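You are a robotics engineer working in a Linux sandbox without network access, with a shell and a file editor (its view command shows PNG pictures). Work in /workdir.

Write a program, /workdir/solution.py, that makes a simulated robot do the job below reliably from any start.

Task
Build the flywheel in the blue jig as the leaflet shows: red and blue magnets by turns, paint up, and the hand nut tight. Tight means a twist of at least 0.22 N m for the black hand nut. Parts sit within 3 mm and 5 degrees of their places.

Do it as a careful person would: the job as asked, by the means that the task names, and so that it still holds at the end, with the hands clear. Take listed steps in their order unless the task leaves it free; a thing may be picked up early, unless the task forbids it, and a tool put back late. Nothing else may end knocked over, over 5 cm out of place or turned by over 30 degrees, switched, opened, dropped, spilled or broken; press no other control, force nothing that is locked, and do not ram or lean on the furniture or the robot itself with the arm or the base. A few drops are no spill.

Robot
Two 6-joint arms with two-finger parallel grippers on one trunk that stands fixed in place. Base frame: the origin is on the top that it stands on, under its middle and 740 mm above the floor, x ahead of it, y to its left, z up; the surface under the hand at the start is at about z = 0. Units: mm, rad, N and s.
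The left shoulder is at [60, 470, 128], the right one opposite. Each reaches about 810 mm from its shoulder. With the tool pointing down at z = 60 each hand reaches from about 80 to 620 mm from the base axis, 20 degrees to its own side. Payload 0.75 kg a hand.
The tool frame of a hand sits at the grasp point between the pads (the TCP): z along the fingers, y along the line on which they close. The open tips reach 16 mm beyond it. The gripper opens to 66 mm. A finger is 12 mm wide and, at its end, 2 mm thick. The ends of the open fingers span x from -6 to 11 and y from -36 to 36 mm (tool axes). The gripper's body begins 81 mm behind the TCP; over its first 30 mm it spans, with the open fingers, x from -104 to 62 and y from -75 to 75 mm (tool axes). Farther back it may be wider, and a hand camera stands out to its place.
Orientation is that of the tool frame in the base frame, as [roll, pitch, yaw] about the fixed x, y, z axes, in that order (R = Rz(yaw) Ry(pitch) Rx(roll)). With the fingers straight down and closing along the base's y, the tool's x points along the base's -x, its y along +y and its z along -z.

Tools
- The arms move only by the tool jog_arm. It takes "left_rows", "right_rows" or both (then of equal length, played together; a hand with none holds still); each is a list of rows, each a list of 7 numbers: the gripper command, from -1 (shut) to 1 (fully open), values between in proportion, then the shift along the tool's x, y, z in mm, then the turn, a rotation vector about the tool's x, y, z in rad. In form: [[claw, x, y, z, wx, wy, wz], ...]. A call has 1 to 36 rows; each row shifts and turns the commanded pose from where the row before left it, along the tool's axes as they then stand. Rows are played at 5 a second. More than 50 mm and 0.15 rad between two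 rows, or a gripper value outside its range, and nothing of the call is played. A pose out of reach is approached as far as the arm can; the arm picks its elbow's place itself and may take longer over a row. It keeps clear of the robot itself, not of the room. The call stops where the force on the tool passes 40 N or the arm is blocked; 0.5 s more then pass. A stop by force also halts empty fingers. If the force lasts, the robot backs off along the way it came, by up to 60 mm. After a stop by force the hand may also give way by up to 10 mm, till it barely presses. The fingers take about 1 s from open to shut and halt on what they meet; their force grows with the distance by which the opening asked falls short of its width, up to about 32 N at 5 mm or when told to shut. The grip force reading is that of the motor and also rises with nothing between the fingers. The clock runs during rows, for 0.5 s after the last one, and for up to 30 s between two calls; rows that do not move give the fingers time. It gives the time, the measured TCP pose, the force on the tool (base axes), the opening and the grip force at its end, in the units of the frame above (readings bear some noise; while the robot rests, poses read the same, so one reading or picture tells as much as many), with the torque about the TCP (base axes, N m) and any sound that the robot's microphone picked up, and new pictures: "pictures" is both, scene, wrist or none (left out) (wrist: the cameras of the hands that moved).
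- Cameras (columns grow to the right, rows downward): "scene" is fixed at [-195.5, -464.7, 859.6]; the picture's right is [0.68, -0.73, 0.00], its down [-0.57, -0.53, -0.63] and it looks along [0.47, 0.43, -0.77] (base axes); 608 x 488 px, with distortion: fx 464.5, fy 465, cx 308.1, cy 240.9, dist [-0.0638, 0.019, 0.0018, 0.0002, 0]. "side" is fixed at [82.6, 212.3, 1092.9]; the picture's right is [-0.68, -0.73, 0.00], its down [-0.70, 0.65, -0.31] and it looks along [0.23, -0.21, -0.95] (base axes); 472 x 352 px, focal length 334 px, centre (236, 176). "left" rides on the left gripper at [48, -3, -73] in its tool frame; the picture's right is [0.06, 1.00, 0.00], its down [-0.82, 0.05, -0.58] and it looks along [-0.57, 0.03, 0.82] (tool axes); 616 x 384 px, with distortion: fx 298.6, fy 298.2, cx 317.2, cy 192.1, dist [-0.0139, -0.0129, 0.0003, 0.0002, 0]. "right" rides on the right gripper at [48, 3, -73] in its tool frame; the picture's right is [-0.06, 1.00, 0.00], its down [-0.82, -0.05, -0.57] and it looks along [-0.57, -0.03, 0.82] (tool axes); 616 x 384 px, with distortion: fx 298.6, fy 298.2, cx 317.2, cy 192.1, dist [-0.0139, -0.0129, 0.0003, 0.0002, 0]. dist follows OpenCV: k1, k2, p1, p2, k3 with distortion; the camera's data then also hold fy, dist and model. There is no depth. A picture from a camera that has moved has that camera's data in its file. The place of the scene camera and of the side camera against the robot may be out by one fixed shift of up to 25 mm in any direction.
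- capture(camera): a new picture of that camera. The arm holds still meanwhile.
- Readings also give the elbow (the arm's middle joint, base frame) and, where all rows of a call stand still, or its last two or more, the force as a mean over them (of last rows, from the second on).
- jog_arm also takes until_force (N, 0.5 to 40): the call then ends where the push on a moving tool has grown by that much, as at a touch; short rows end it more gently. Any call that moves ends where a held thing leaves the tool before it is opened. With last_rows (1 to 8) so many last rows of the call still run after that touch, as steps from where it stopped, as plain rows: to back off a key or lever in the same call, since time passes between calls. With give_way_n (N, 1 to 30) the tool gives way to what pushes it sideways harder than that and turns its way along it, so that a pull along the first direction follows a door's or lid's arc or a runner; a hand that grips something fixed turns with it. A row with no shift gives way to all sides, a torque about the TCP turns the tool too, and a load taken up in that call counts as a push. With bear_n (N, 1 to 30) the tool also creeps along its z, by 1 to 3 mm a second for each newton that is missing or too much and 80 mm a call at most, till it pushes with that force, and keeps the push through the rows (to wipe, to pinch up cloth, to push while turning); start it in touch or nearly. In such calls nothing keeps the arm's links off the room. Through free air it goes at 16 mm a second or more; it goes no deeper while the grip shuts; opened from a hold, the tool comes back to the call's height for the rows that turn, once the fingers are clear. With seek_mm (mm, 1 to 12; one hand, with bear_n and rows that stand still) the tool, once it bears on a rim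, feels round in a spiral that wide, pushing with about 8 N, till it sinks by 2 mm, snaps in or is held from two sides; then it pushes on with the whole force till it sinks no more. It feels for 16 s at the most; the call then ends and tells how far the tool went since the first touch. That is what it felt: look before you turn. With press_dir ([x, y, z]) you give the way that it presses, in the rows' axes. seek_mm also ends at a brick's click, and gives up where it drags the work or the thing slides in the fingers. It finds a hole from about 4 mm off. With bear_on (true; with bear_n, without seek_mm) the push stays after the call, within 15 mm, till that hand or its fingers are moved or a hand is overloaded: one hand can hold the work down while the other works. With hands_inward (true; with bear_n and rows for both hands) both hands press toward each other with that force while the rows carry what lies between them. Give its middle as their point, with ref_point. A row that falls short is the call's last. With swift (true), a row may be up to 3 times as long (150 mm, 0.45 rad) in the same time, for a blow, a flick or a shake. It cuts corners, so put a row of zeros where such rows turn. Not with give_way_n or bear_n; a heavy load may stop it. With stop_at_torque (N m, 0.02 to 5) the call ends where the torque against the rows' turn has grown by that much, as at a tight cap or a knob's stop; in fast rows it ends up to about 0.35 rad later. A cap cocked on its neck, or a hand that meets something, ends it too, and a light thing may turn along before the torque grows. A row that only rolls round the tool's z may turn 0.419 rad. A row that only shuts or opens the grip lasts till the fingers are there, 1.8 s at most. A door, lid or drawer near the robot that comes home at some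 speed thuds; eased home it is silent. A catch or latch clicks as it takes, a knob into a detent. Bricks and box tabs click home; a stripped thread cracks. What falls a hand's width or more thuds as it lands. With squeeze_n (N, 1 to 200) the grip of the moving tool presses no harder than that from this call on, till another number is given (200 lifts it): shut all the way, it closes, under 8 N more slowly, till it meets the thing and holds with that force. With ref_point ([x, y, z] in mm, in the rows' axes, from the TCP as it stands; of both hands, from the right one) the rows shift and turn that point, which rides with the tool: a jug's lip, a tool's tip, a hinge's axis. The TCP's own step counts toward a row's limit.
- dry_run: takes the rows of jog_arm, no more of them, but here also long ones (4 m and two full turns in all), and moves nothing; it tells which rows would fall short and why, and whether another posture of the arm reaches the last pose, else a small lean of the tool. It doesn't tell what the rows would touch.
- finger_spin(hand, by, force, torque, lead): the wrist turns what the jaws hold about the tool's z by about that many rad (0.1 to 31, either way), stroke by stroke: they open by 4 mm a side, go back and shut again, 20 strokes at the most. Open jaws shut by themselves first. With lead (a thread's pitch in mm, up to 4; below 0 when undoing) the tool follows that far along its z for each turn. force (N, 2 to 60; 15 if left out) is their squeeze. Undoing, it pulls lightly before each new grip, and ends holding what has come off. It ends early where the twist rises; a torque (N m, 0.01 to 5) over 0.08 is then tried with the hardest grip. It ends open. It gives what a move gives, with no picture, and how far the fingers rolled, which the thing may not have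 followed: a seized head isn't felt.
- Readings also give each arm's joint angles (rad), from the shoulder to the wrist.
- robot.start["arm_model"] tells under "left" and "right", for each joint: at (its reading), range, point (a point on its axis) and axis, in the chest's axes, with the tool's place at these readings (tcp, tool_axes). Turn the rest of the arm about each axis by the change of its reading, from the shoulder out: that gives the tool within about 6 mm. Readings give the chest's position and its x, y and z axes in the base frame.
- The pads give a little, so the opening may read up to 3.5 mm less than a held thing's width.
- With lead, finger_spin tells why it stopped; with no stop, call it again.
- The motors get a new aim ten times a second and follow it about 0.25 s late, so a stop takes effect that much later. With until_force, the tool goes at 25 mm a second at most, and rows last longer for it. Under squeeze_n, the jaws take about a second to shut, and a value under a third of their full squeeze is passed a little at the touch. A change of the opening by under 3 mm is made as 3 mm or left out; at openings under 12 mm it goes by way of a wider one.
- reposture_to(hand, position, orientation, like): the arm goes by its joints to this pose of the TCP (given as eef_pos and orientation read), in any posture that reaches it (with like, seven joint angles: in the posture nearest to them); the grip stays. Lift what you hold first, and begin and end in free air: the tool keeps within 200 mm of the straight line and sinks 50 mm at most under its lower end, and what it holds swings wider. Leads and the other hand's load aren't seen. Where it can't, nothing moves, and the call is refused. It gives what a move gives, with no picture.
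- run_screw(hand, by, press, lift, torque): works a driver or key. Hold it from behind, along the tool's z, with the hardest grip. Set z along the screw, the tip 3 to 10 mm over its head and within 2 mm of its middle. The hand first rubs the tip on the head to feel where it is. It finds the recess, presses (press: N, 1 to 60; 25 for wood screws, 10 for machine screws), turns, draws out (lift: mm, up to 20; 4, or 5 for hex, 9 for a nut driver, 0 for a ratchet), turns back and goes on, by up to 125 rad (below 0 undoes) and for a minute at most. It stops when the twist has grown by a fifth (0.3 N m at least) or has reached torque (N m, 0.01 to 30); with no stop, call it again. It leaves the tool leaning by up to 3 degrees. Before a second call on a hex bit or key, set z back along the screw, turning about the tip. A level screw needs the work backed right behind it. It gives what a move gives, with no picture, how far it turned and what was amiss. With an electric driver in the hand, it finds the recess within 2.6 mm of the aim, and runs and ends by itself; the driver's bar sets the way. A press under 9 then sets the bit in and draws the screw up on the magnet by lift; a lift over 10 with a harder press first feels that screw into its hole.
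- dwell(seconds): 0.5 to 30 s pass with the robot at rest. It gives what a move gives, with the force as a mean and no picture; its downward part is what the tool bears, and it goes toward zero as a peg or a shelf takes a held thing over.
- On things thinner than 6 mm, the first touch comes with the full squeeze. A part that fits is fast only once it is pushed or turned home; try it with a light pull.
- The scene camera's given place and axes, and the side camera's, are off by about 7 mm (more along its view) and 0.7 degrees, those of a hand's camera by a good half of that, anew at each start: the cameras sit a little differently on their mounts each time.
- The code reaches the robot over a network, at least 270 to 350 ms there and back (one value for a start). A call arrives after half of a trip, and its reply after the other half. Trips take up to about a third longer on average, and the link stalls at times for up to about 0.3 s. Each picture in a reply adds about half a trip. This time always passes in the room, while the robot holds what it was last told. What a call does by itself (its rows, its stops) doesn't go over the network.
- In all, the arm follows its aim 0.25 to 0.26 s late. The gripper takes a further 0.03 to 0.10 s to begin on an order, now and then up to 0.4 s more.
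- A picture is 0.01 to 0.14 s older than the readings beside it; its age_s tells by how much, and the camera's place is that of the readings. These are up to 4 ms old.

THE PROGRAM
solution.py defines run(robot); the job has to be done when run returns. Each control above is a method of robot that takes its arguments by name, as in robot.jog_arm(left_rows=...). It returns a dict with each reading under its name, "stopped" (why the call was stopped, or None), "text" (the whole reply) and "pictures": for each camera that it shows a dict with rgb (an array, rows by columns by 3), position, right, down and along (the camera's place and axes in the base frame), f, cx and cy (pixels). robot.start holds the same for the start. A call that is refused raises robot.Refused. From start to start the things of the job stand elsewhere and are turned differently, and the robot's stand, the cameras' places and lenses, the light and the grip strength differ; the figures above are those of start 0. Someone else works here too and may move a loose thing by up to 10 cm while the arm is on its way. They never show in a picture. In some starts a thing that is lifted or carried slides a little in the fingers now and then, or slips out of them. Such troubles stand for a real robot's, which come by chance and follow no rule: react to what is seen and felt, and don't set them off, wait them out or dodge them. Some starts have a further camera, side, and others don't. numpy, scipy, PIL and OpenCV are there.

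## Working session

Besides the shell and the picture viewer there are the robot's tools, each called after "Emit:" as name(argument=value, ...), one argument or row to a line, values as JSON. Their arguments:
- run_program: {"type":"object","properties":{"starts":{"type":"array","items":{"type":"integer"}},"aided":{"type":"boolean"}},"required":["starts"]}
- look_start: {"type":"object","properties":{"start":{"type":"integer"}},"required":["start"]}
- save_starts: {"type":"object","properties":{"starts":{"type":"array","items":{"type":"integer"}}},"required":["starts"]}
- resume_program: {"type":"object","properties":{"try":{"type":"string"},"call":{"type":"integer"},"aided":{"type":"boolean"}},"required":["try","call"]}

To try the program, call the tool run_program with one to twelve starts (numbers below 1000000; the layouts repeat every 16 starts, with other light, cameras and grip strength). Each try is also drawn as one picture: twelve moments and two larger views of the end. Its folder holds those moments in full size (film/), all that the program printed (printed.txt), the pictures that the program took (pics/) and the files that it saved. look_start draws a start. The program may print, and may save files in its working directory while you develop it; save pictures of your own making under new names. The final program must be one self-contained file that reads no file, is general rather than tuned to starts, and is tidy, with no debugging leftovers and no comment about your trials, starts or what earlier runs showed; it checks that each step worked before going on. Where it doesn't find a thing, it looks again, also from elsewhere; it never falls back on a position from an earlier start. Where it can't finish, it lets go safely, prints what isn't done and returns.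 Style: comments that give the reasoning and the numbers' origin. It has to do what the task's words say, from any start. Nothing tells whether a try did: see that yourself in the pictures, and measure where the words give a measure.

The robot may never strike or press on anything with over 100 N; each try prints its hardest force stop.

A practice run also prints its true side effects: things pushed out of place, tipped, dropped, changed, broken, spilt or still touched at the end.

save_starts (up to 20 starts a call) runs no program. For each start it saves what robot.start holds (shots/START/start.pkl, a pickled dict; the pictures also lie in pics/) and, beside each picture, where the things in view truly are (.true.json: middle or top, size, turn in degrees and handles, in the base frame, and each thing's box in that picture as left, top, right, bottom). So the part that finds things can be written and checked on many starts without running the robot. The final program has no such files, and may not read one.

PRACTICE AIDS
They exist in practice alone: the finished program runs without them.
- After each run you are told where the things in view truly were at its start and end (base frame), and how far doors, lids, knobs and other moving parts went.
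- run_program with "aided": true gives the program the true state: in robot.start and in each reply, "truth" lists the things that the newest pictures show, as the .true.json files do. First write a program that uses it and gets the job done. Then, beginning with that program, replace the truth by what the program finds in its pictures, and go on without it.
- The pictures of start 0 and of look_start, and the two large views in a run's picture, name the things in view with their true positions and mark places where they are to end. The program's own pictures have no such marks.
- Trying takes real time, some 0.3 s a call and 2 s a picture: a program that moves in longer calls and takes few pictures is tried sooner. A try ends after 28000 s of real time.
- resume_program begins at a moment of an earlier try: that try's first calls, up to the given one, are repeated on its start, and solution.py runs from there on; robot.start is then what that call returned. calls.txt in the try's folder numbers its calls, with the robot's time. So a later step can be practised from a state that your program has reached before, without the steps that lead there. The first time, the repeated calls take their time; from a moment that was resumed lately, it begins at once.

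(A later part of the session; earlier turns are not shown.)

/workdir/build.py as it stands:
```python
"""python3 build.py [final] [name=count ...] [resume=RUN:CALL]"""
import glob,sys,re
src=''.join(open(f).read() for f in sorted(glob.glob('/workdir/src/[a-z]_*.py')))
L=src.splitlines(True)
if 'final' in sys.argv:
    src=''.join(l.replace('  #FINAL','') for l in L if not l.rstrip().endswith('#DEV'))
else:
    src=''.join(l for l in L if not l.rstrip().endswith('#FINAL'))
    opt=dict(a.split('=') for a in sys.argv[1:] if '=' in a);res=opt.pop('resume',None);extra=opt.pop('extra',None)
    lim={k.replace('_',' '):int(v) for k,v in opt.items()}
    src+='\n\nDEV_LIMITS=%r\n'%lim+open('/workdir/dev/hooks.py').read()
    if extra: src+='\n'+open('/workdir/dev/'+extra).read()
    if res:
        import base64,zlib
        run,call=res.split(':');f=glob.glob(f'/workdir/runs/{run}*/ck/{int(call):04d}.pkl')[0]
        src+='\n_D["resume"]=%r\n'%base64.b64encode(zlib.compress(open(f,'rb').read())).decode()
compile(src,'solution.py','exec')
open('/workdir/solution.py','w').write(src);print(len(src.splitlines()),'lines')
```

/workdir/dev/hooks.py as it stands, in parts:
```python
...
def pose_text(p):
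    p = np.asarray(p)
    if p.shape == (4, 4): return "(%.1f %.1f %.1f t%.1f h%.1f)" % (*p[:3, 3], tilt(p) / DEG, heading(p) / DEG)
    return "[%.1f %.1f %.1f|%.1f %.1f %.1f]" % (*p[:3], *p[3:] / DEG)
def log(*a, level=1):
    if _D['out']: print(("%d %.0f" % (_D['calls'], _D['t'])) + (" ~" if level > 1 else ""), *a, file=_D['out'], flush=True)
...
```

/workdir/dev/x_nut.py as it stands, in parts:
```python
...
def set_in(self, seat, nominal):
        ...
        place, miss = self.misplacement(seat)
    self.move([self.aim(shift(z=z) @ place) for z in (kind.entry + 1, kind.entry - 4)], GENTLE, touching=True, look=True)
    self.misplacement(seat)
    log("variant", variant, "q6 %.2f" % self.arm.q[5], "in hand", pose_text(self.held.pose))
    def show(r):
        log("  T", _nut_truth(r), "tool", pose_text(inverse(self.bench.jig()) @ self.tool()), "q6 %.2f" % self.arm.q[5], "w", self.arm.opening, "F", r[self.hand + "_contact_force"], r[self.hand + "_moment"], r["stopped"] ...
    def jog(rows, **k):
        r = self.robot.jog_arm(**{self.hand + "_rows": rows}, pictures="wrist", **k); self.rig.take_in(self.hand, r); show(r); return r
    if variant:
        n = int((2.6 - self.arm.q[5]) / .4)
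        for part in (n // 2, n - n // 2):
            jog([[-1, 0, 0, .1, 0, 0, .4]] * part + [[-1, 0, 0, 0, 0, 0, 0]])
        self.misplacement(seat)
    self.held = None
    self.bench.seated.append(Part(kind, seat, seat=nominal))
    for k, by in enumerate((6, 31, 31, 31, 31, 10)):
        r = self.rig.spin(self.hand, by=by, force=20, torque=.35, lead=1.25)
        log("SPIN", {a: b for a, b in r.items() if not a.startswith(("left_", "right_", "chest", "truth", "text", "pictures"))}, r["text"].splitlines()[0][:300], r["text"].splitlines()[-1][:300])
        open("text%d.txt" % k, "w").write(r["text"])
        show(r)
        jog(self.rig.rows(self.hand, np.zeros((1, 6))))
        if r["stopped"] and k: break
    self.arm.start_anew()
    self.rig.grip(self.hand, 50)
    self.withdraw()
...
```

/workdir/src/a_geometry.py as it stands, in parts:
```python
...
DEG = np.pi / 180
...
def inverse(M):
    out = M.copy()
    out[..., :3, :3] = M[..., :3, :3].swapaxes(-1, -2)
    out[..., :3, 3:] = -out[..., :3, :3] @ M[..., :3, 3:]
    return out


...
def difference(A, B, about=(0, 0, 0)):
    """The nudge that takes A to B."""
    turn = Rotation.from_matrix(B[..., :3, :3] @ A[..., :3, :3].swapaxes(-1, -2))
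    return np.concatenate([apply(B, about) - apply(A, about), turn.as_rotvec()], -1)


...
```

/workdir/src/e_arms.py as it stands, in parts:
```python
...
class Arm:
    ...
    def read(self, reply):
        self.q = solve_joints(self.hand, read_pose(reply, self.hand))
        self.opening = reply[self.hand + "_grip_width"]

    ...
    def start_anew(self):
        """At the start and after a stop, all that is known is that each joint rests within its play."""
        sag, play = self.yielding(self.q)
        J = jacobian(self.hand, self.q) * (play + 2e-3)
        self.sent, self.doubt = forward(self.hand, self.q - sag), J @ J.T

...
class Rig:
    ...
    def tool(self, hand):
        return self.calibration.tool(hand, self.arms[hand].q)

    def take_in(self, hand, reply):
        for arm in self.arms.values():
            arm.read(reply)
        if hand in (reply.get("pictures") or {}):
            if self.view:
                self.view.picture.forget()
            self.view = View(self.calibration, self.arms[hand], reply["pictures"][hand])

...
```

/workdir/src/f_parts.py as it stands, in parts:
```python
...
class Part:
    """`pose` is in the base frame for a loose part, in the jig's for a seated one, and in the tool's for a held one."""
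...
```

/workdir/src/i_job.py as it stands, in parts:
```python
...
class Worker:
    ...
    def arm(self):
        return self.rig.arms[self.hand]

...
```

View /tmp/m.png

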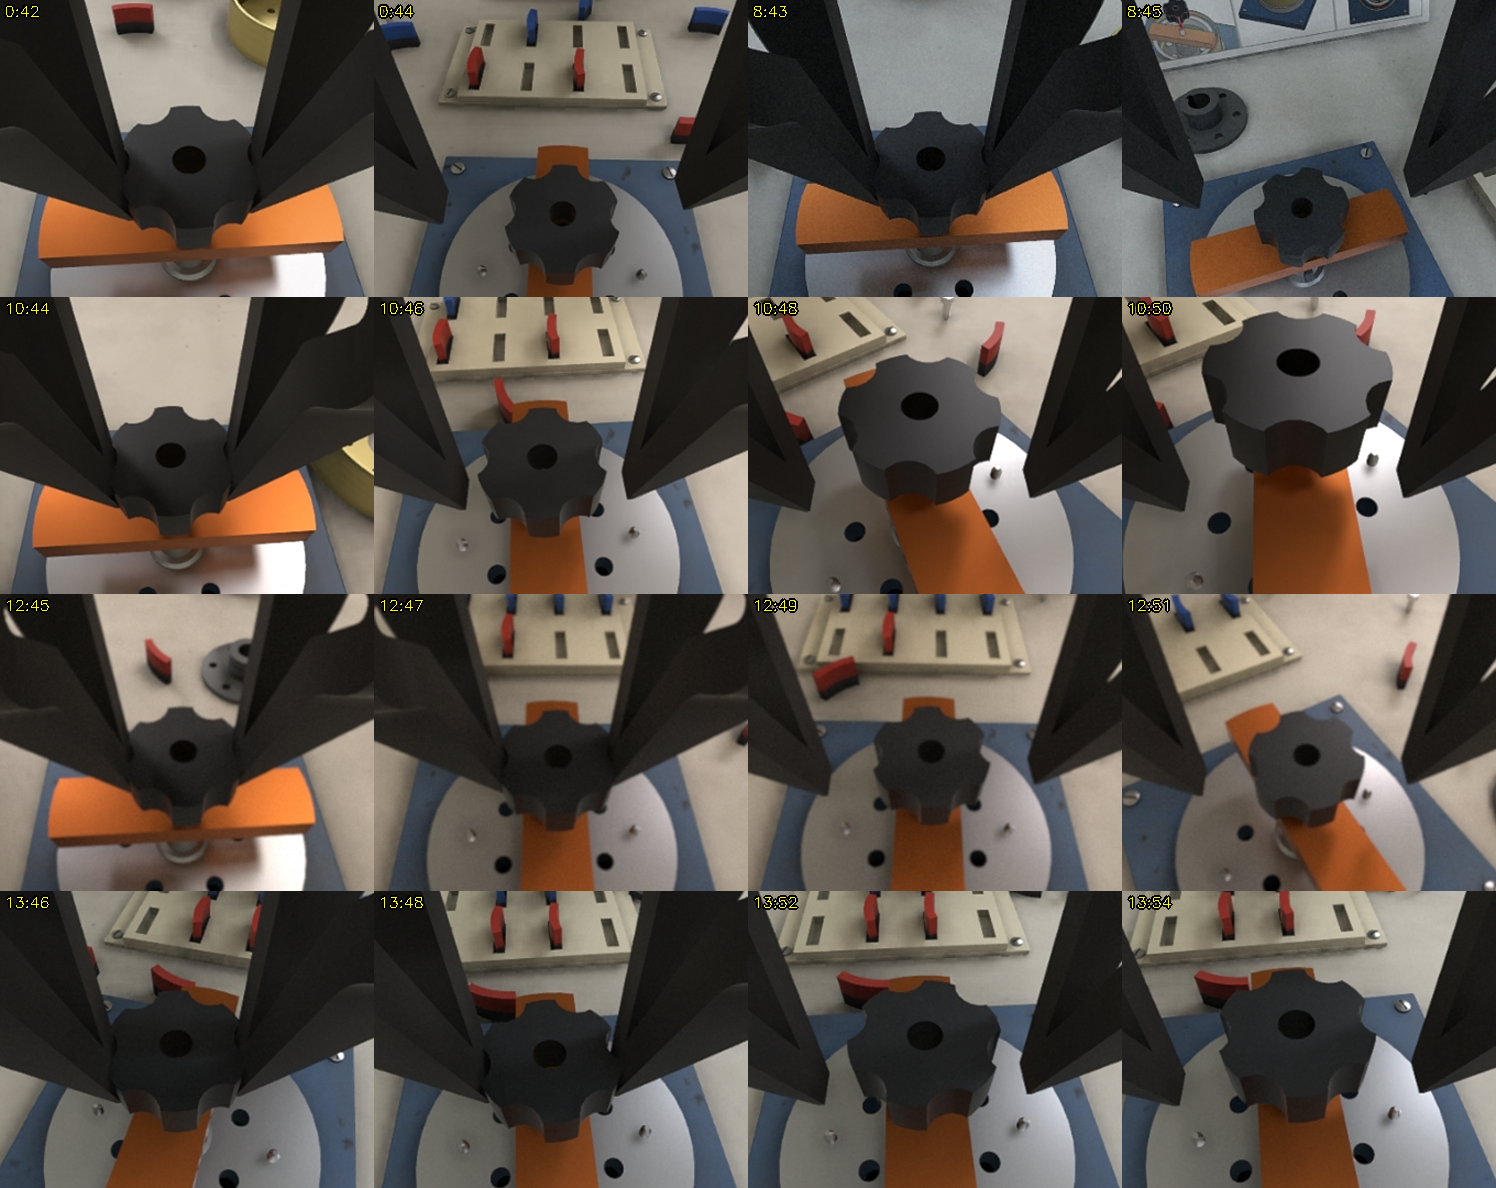

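```bash
cd /workdir; python3 - <<'E'
s=open('dev/x_nut.py').read()
i=s.index('    if variant:\n');j=s.index('    self.arm.start_anew()')
s=s[:i]+'''    def z(): return (inverse(place) @ self.tool() @ held.pose)[2, 3]
    held = self.held
    def jog(rows, look=False, **k):
        r = self.robot.jog_arm(**{self.hand + "_rows": rows}, **({"pictures": "wrist"} if look else {}), **k); self.rig.take_in(self.hand, r)
        log("  at", pose_text(difference(place, self.tool() @ held.pose))[:-1].split("|")[0], "q6 %.3f" % self.arm.q[5], "w", self.arm.opening, "F", r[self.hand + "_contact_force"], r[self.hand + "_moment"], (r["stopped"] or "")[:70], r.get("sound") or r.get("sounds") or "")
        return r
    speed = (.4, .2)[variant]
    zero = [0, 0, 0, 0, 0, 0]
    for k in range(16):
        a = min(2.75 - self.arm.q[5], 300 * DEG); n = int(a / speed) + 1
        q0 = self.arm.q[5]
        r = jog([[-1, 0, 0, .2 * a / n, 0, 0, a / n]] * n + [[-1] + zero], stop_at_torque=.15, look=True)
        if r["stopped"]:
            open("stop%d.txt" % k, "w").write(r["text"])
            if z() < 2.5: break
        back = int((self.arm.q[5] + 2.75) / (60 * DEG)) * 60 * DEG; n = int(back / .41) + 1
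        jog([[.45] + zero] + [[.45, 0, 0, 0, 0, 0, -back / n]] * n + [[.45] + zero] * 2 + [[-1] + zero])
    if self.arm.q[5] > 2:
        back = 120 * DEG; n = 6
        jog([[.45] + zero] + [[.45, 0, 0, 0, 0, 0, -back / n]] * n + [[.45] + zero] * 2 + [[-1] + zero])
    for k in range(30):
        r = jog([[-1, 0, 0, 0, 0, 0, .02], [-1] + zero])
        if abs(r[self.hand + "_moment"][2]) > .9: break
    self.held = None
    self.bench.seated.append(Part(kind, seat, seat=nominal))
'''+s[j:]
open('dev/x_nut.py','w').write(s)
E
python3 build.py extra=x_nut.py time=420 troubles=3
```

```text
2387 lines
```

Emit:
run_program(
  starts=[0,8,13],
  aided=true,
)

```text
start 0: the program ran to its end; ended at 263 s after 76 calls; force stops 0; side effects: none; picture: runs/016_start0/film.png
truly, at the start (base frame, mm): flywheel cup middle [128.0, 111.0, 17.0], turned -151.0 degrees; flywheel hub middle [367.0, 200.0, 12.0], turned -51.0 degrees; steel rivet middle [104.0, -267.0, 11.0], turned 154.0 degrees; steel rivet middle [246.0, -328.0, 11.0], turned 41.0 degrees; steel rivet middle [503.0, -369.0, 11.0], turned -135.0 degrees; steel rivet middle [498.0, -237.0, 11.0], turned 97.0 degrees; steel rivet middle [386.0, -385.0, 11.0], turned -64.0 degrees; steel rivet middle [217.0, -385.0, 11.0], turned 83.0 degrees; magnet cage middle [338.0, 350.0, 13.0], turned -63.0 degrees; red magnet middle [122.0, -22.0, 12.0], turned 180.0 degrees; blue magnet middle [181.0, -236.0, 12.0], turned -100.0 degrees; red magnet middle [309.0, -152.0, 17.0], turned 0.0 degrees; blue magnet middle [302.0, -251.0, 12.0], turned -17.0 degrees; red magnet middle [224.0, -99.0, 12.0], turned 100.0 degrees; blue magnet middle [351.0, -208.0, 17.0], turned 0.0 degrees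; red magnet middle [393.0, -152.0, 17.0], turned 0.0 degrees
truly, at the end (base frame, mm): flywheel cup middle [128.0, 111.0, 17.0], turned -151.0 degrees; flywheel hub middle [367.0, 200.0, 12.0], turned -51.0 degrees; steel rivet middle [104.0, -267.0, 11.0], turned 154.0 degrees; steel rivet middle [246.0, -328.0, 11.0], turned 41.0 degrees; steel rivet middle [503.0, -369.0, 11.0], turned -135.0 degrees; steel rivet middle [498.0, -237.0, 11.0], turned 97.0 degrees; steel rivet middle [386.0, -385.0, 11.0], turned -64.0 degrees; magnet cage middle [338.0, 350.0, 13.0], turned -63.0 degrees; red magnet middle [122.0, -22.0, 12.0], turned 180.0 degrees; blue magnet middle [181.0, -236.0, 12.0], turned -100.0 degrees; red magnet middle [309.0, -152.0, 17.0], turned 0.0 degrees; blue magnet middle [302.0, -251.0, 12.0], turned -17.0 degrees; red magnet middle [224.0, -99.0, 12.0], turned 100.0 degrees; blue magnet middle [351.0, -208.0, 17.0], turned 0.0 degrees; red magnet middle [393.0, -152.0, 17.0], turned 0.0 degrees; blue magnet middle [476.0, -204.0, 12.0], turned -76.0 degrees
The flywheel is built.
t 262.9 cpu 27

start 8: the program ran to its end; ended at 319 s after 107 calls; force stops 0; side effects: none; picture: runs/016_start8/film.png
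truly, at the start (base frame, mm): flywheel cup middle [212.0, 193.0, 17.0], turned -153.0 degrees; flywheel hub middle [470.0, 55.0, 12.0], turned 139.0 degrees; steel rivet middle [527.0, -276.0, 11.0], turned -163.0 degrees; steel rivet middle [146.0, -282.0, 11.0], turned -100.0 degrees; steel rivet middle [146.0, -318.0, 11.0], turned -114.0 degrees; steel rivet middle [352.0, -451.0, 11.0], turned 164.0 degrees; steel rivet middle [241.0, -304.0, 11.0], turned 19.0 degrees; steel rivet middle [386.0, -394.0, 11.0], turned -45.0 degrees; magnet cage middle [266.0, 343.0, 13.0], turned -178.0 degrees; red magnet middle [199.0, -67.0, 12.0], turned -179.0 degrees; blue magnet middle [232.0, -236.0, 12.0], turned 31.0 degrees; red magnet middle [235.0, -103.0, 12.0], turned -126.0 degrees; blue magnet middle [309.0, -208.0, 17.0], turned 0.0 degrees; red magnet middle [362.0, -103.0, 12.0], turned 34.0 degrees; blue magnet middle [351.0, -208.0, 17.0], turned 0.0 degrees; red magnet middle [393.0, -152.0, 17.0], turned 0.0 degrees
truly, at the end (base frame, mm): flywheel cup middle [212.0, 193.0, 17.0], turned -153.0 degrees; flywheel hub middle [470.0, 55.0, 12.0], turned 139.0 degrees; steel rivet middle [527.0, -276.0, 11.0], turned -163.0 degrees; steel rivet middle [146.0, -282.0, 11.0], turned -100.0 degrees; steel rivet middle [146.0, -318.0, 11.0], turned -114.0 degrees; steel rivet middle [352.0, -451.0, 11.0], turned 164.0 degrees; steel rivet middle [241.0, -304.0, 11.0], turned 19.0 degrees; steel rivet middle [386.0, -394.0, 11.0], turned -45.0 degrees; magnet cage middle [266.0, 343.0, 13.0], turned -178.0 degrees; red magnet middle [199.0, -67.0, 12.0], turned -179.0 degrees; blue magnet middle [232.0, -236.0, 12.0], turned 31.0 degrees; red magnet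 middle [235.0, -103.0, 12.0], turned -126.0 degrees; blue magnet middle [309.0, -208.0, 17.0], turned 0.0 degrees; red magnet middle [362.0, -103.0, 12.0], turned 34.0 degrees; blue magnet middle [351.0, -208.0, 17.0], turned 0.0 degrees; red magnet middle [393.0, -152.0, 17.0], turned 0.0 degrees
The flywheel is built.
t 319.0 cpu 28

start 13: the program ran to its end; ended at 318 s after 86 calls; force stops 0; side effects: none; picture: runs/016_start13/film.png
truly, at the start (base frame, mm): flywheel cup middle [406.0, 137.0, 17.0], turned -84.0 degrees; flywheel hub middle [197.0, 31.0, 12.0], turned -80.0 degrees; steel rivet middle [481.0, -172.0, 11.0], turned -82.0 degrees; steel rivet middle [416.0, -444.0, 11.0], turned 30.0 degrees; steel rivet middle [464.0, -466.0, 11.0], turned -13.0 degrees; steel rivet middle [448.0, -358.0, 11.0], turned 14.0 degrees; steel rivet middle [118.0, -281.0, 11.0], turned -43.0 degrees; steel rivet middle [184.0, -252.0, 11.0], turned 179.0 degrees; magnet cage middle [262.0, 229.0, 13.0], turned 69.0 degrees; red magnet middle [353.0, -136.0, 12.0], turned 71.0 degrees; blue magnet middle [220.0, -267.0, 5.0], turned -21.0 degrees; red magnet middle [309.0, -202.0, 17.0], turned 0.0 degrees; blue magnet middle [309.0, -258.0, 17.0], turned 0.0 degrees; red magnet middle [351.0, -202.0, 17.0], turned 0.0 degrees; blue magnet middle [351.0, -258.0, 17.0], turned 0.0 degrees; red magnet middle [429.0, -150.0, 12.0], turned 71.0 degrees
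truly, at the end (base frame, mm): flywheel cup middle [406.0, 137.0, 17.0], turned -84.0 degrees; flywheel hub middle [197.0, 31.0, 12.0], turned -80.0 degrees; steel rivet middle [481.0, -172.0, 11.0], turned -82.0 degrees; steel rivet middle [416.0, -444.0, 11.0], turned 30.0 degrees; steel rivet middle [464.0, -466.0, 11.0], turned -13.0 degrees; steel rivet middle [448.0, -358.0, 11.0], turned 14.0 degrees; steel rivet middle [118.0, -281.0, 11.0], turned -43.0 degrees; steel rivet middle [184.0, -252.0, 11.0], turned 179.0 degrees; magnet cage middle [262.0, 229.0, 13.0], turned 69.0 degrees; red magnet middle [353.0, -136.0, 12.0], turned 71.0 degrees; blue magnet middle [220.0, -267.0, 5.0], turned -21.0 degrees; red magnet middle [309.0, -202.0, 17.0], turned 0.0 degrees; blue magnet middle [309.0, -258.0, 17.0], turned 0.0 degrees; red magnet middle [351.0, -202.0, 17.0], turned 0.0 degrees; blue magnet middle [351.0, -258.0, 17.0], turned 0.0 degrees; red magnet middle [429.0, -150.0, 12.0], turned 71.0 degrees
The flywheel is built.
t 317.5 cpu 31
```

```bash
cd /workdir; for s in 0 13; do echo == $s; sed -n '/variant/,$p' runs/016_start$s/out.txt | grep -v " ~ \| jig 0\| feel \|   fit\|plan cost" | sed 's/F \[.*\] \[.*, \(.*\)\]/Mz \1/;s/the torque.*/TQ/' | cut -c1-110; done; echo == 8;  sed -n '/variant/,$p' runs/016_start8/out.txt | grep "  at" | sed 's/F \[.*\] \[.*, \(.*\)\]/Mz \1/;s/the torque.*/TQ/' | awk 'NR%2==1' | cut -c1-100 | head -24
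```

```text
== 0
43 168 variant 0 q6 -2.12 in hand (-0.1 -0.0 24.1 t179.6 h6.5)
44 172   at [0.1 0.9 10.6 q6 2.738 w 31.0 Mz 0.13  
45 177   at [-0.9 0.1 8.2 q6 -2.486 w 31.0 Mz -0.02  
46 181   at [-0.4 -0.4 7.1 q6 2.742 w 31.0 Mz 0.08  
47 186   at [-0.8 0.3 5.0 q6 -2.486 w 31.0 Mz 0.03  
48 190   at [-0.5 -0.3 3.9 q6 2.737 w 31.0 Mz 0.05  
49 195   at [-0.2 0.3 1.5 q6 -2.488 w 31.0 Mz -0.08  
50 199   at [-0.6 -0.2 0.6 q6 2.741 w 31.0 Mz 0.1  
51 204   at [-0.9 0.0 0.4 q6 -2.489 w 31.0 Mz 0.06  
52 208   at [-0.3 -0.6 -0.7 q6 2.733 w 31.0 Mz 0.14  
53 214   at [-1.0 0.0 -2.2 q6 -2.489 w 31.0 Mz -0.04  
54 218   at [-0.4 -0.7 -3.0 q6 2.734 w 31.0 Mz 0.08  
55 223   at [-1.4 -0.1 -2.6 q6 -2.493 w 31.0 Mz 0.04  
56 228   at [-0.7 -1.0 -3.5 q6 2.736 w 31.0 Mz 0.11  
57 233   at [-1.5 -0.2 -3.9 q6 -2.490 w 31.0 Mz -0.01  
58 235   at [-1.1 2.0 -4.3 q6 -1.167 w 31.0 Mz -0.34 stopped in row 5 (right hand): TQ
59 236   at [-1.1 2.0 -4.3 q6 -1.169 w 30.7 Mz -0.14  
60 238   at [-1.1 2.0 -4.3 q6 -1.169 w 30.7 Mz -0.05  
61 239   at [-1.1 2.0 -4.3 q6 -1.167 w 30.7 Mz 0.17  
62 240   at [-1.1 2.0 -4.3 q6 -1.163 w 30.7 Mz 0.36  
63 241   at [-1.1 2.0 -4.3 q6 -1.140 w 30.7 Mz 0.36  
64 243   at [-1.0 2.0 -4.3 q6 -1.127 w 30.7 Mz 0.39  
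65 244   at [-1.0 2.1 -4.3 q6 -1.105 w 30.7 Mz 0.37  
66 245   at [-1.0 2.1 -4.3 q6 -1.082 w 30.7 Mz 0.35  
67 246   at [-1.0 2.1 -4.3 q6 -1.070 w 30.7 Mz 0.37  
68 247   at [-0.9 2.1 -4.3 q6 -1.061 w 30.7 Mz 0.52  
69 249   at [-1.0 2.2 -4.3 q6 -1.053 w 31.0 Mz 0.64  
70 250   at [-0.8 2.2 -4.3 q6 -1.037 w 31.0 Mz 0.74  
71 251   at [-0.8 2.2 -4.3 q6 -1.030 w 31.0 Mz 0.85  
72 252   at [-0.8 2.4 -4.3 q6 -1.021 w 31.0 Mz 0.92  
76 263 END cpu 27
== 13
50 188 variant 1 q6 -2.15 in hand (-0.2 0.0 22.2 t179.9 h-117.3)
51 194   at [0.3 0.6 10.3 q6 2.740 w 31.0 Mz 0.09  
52 199   at [-1.0 -0.1 7.8 q6 -2.490 w 31.0 Mz 0.02  
53 205   at [0.1 -0.9 6.7 q6 2.733 w 30.7 Mz 0.06  
54 211   at [-0.7 -0.3 6.8 q6 -2.488 w 31.0 Mz -0.03  
55 218   at [0.0 -0.7 5.8 q6 2.736 w 31.0 Mz 0.08  
56 224   at [-1.4 -0.5 5.2 q6 -2.488 w 31.0 Mz -0.07  
57 233   at [-0.3 -1.6 4.3 q6 2.738 w 30.7 Mz 0.07  
58 238   at [-1.3 -0.3 4.7 q6 -2.488 w 31.0 Mz -0.05  
59 246   at [-0.0 -1.3 3.8 q6 2.729 w 30.7 Mz 0.07  
60 252   at [-1.4 -0.5 4.0 q6 -2.492 w 31.0 Mz -0.02  
61 260   at [-0.0 -1.3 3.2 q6 2.736 w 31.0 Mz 0.0  
62 265   at [-1.5 -0.6 3.7 q6 -2.493 w 31.0 Mz -0.07  
63 273   at [-0.3 -1.7 2.8 q6 2.733 w 31.0 Mz 0.04  
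64 278   at [-1.0 -0.3 3.7 q6 -2.497 w 31.0 Mz -0.01  
65 281   at [-0.4 1.2 3.6 q6 -1.288 w 31.0 Mz -0.26 stopped in row 8 (right hand): TQ
66 284   at [-0.9 -0.3 2.7 q6 -2.360 w 31.0 Mz -0.11  
67 285   at [-1.1 -0.2 2.6 q6 -2.264 w 30.7 Mz -0.29 stopped in row 3 (right hand): TQ
68 288   at [-0.8 -0.4 2.6 q6 -2.295 w 31.0 Mz -0.04  
69 289   at [-1.5 -0.1 2.5 q6 -2.220 w 31.0 Mz -0.4 stopped in row 2 (right hand): TQ
70 290   at [-1.5 -0.1 2.5 q6 -2.224 w 31.0 Mz -0.21  
71 292   at [-1.5 -0.1 2.4 q6 -2.224 w 31.0 Mz -0.02  
72 293   at [-1.5 -0.1 2.5 q6 -2.222 w 31.0 Mz 0.12  
73 294   at [-1.5 -0.1 2.5 q6 -2.221 w 31.0 Mz 0.36  
74 295   at [-1.4 -0.0 2.5 q6 -2.197 w 31.0 Mz 0.34  
75 296   at [-1.4 -0.0 2.5 q6 -2.182 w 31.0 Mz 0.37  
76 298   at [-1.4 0.0 2.4 q6 -2.157 w 31.0 Mz 0.36  
77 299   at [-1.5 0.0 2.5 q6 -2.145 w 31.0 Mz 0.36  
78 300   at [-1.4 -0.0 2.5 q6 -2.130 w 31.0 Mz 0.41  
79 301   at [-1.4 0.0 2.5 q6 -2.129 w 31.0 Mz 0.63  
80 302   at [-1.4 0.0 2.4 q6 -2.128 w 31.0 Mz 0.79  
81 304   at [-1.6 0.1 2.5 q6 -2.116 w 31.0 Mz 0.83  
82 305   at [-1.6 0.1 2.5 q6 -2.109 w 31.0 Mz 0.98  
86 318 END cpu 31
== 8
42 170   at [0.5 0.7 11.6 q6 2.741 w 31.2 Mz 0.06  
44 180   at [0.5 -1.1 11.1 q6 2.733 w 31.2 Mz 0.05  
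46 189   at [0.5 -0.5 11.8 q6 2.737 w 31.2 Mz 0.03  
48 200   at [0.6 0.5 11.5 q6 2.734 w 31.2 Mz 0.03  
50 211   at [0.3 1.0 11.7 q6 2.737 w 31.2 Mz 0.0  
52 222   at [0.7 0.5 10.4 q6 2.731 w 31.2 Mz 0.1  
54 230   at [0.5 -0.0 9.9 q6 2.735 w 31.2 Mz 0.05  
56 238   at [0.6 -0.1 9.0 q6 -1.128 w 31.2 Mz -0.31 stopped in row 5 (right hand): TQ
58 242   at [2.5 0.3 8.6 q6 -2.111 w 31.2 Mz -0.35 stopped in row 2 (right hand): TQ
60 245   at [3.9 0.1 8.7 q6 -2.060 w 31.5 Mz -0.24 stopped in row 2 (right hand): TQ
62 249   at [4.9 0.3 8.6 q6 -2.041 w 31.5 Mz -0.17 stopped in row 2 (right hand): TQ
64 253   at [9.3 0.4 8.9 q6 -2.013 w 31.2 Mz -0.25 stopped in row 2 (right hand): TQ
66 257   at [10.0 0.1 9.0 q6 -1.979 w 31.2 Mz -0.27 stopped in row 2 (right hand): TQ
68 261   at [13.1 -1.4 8.6 q6 -1.949 w 28.6 Mz -0.31 stopped in row 2 (right hand): TQ
70 264   at [15.4 -3.1 9.0 q6 -1.931 w 24.4 Mz -0.27 stopped in row 2 (right hand): TQ
72 268   at [14.1 -2.8 8.7 q6 -1.889 w 26.0 Mz -0.26 stopped in row 2 (right hand): TQ
74 272   at [8.1 -0.1 9.0 q6 -1.914 w 31.7 Mz 0.2  
76 275   at [8.4 -0.1 9.1 q6 -1.894 w 31.7 Mz 0.32  
78 277   at [9.3 -0.6 8.8 q6 -1.843 w 31.2 Mz 0.27  
80 280   at [9.3 -0.5 8.8 q6 -1.831 w 31.5 Mz 0.51  
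82 282   at [8.6 -0.8 9.1 q6 -1.791 w 31.7 Mz 0.52  
84 284   at [8.4 -0.9 9.0 q6 -1.768 w 31.7 Mz 0.66  
86 287   at [7.7 -0.9 8.8 q6 -1.733 w 32.2 Mz 0.67  
88 289   at [9.1 -3.1 8.5 q6 -1.634 w 29.4 Mz 0.13  
```

```bash
cd /workdir; ls; wc -l src/*
```

```text
build.py
dev
pics
runs
shots
solution.py
src
start0
   194 src/a_geometry.py
   280 src/b_shapes.py
   292 src/c_vision.py
   127 src/d_calibration.py
   235 src/e_arms.py
   122 src/f_parts.py
   220 src/g_bench.py
   245 src/h_planner.py
   517 src/i_job.py
  2232 total
```

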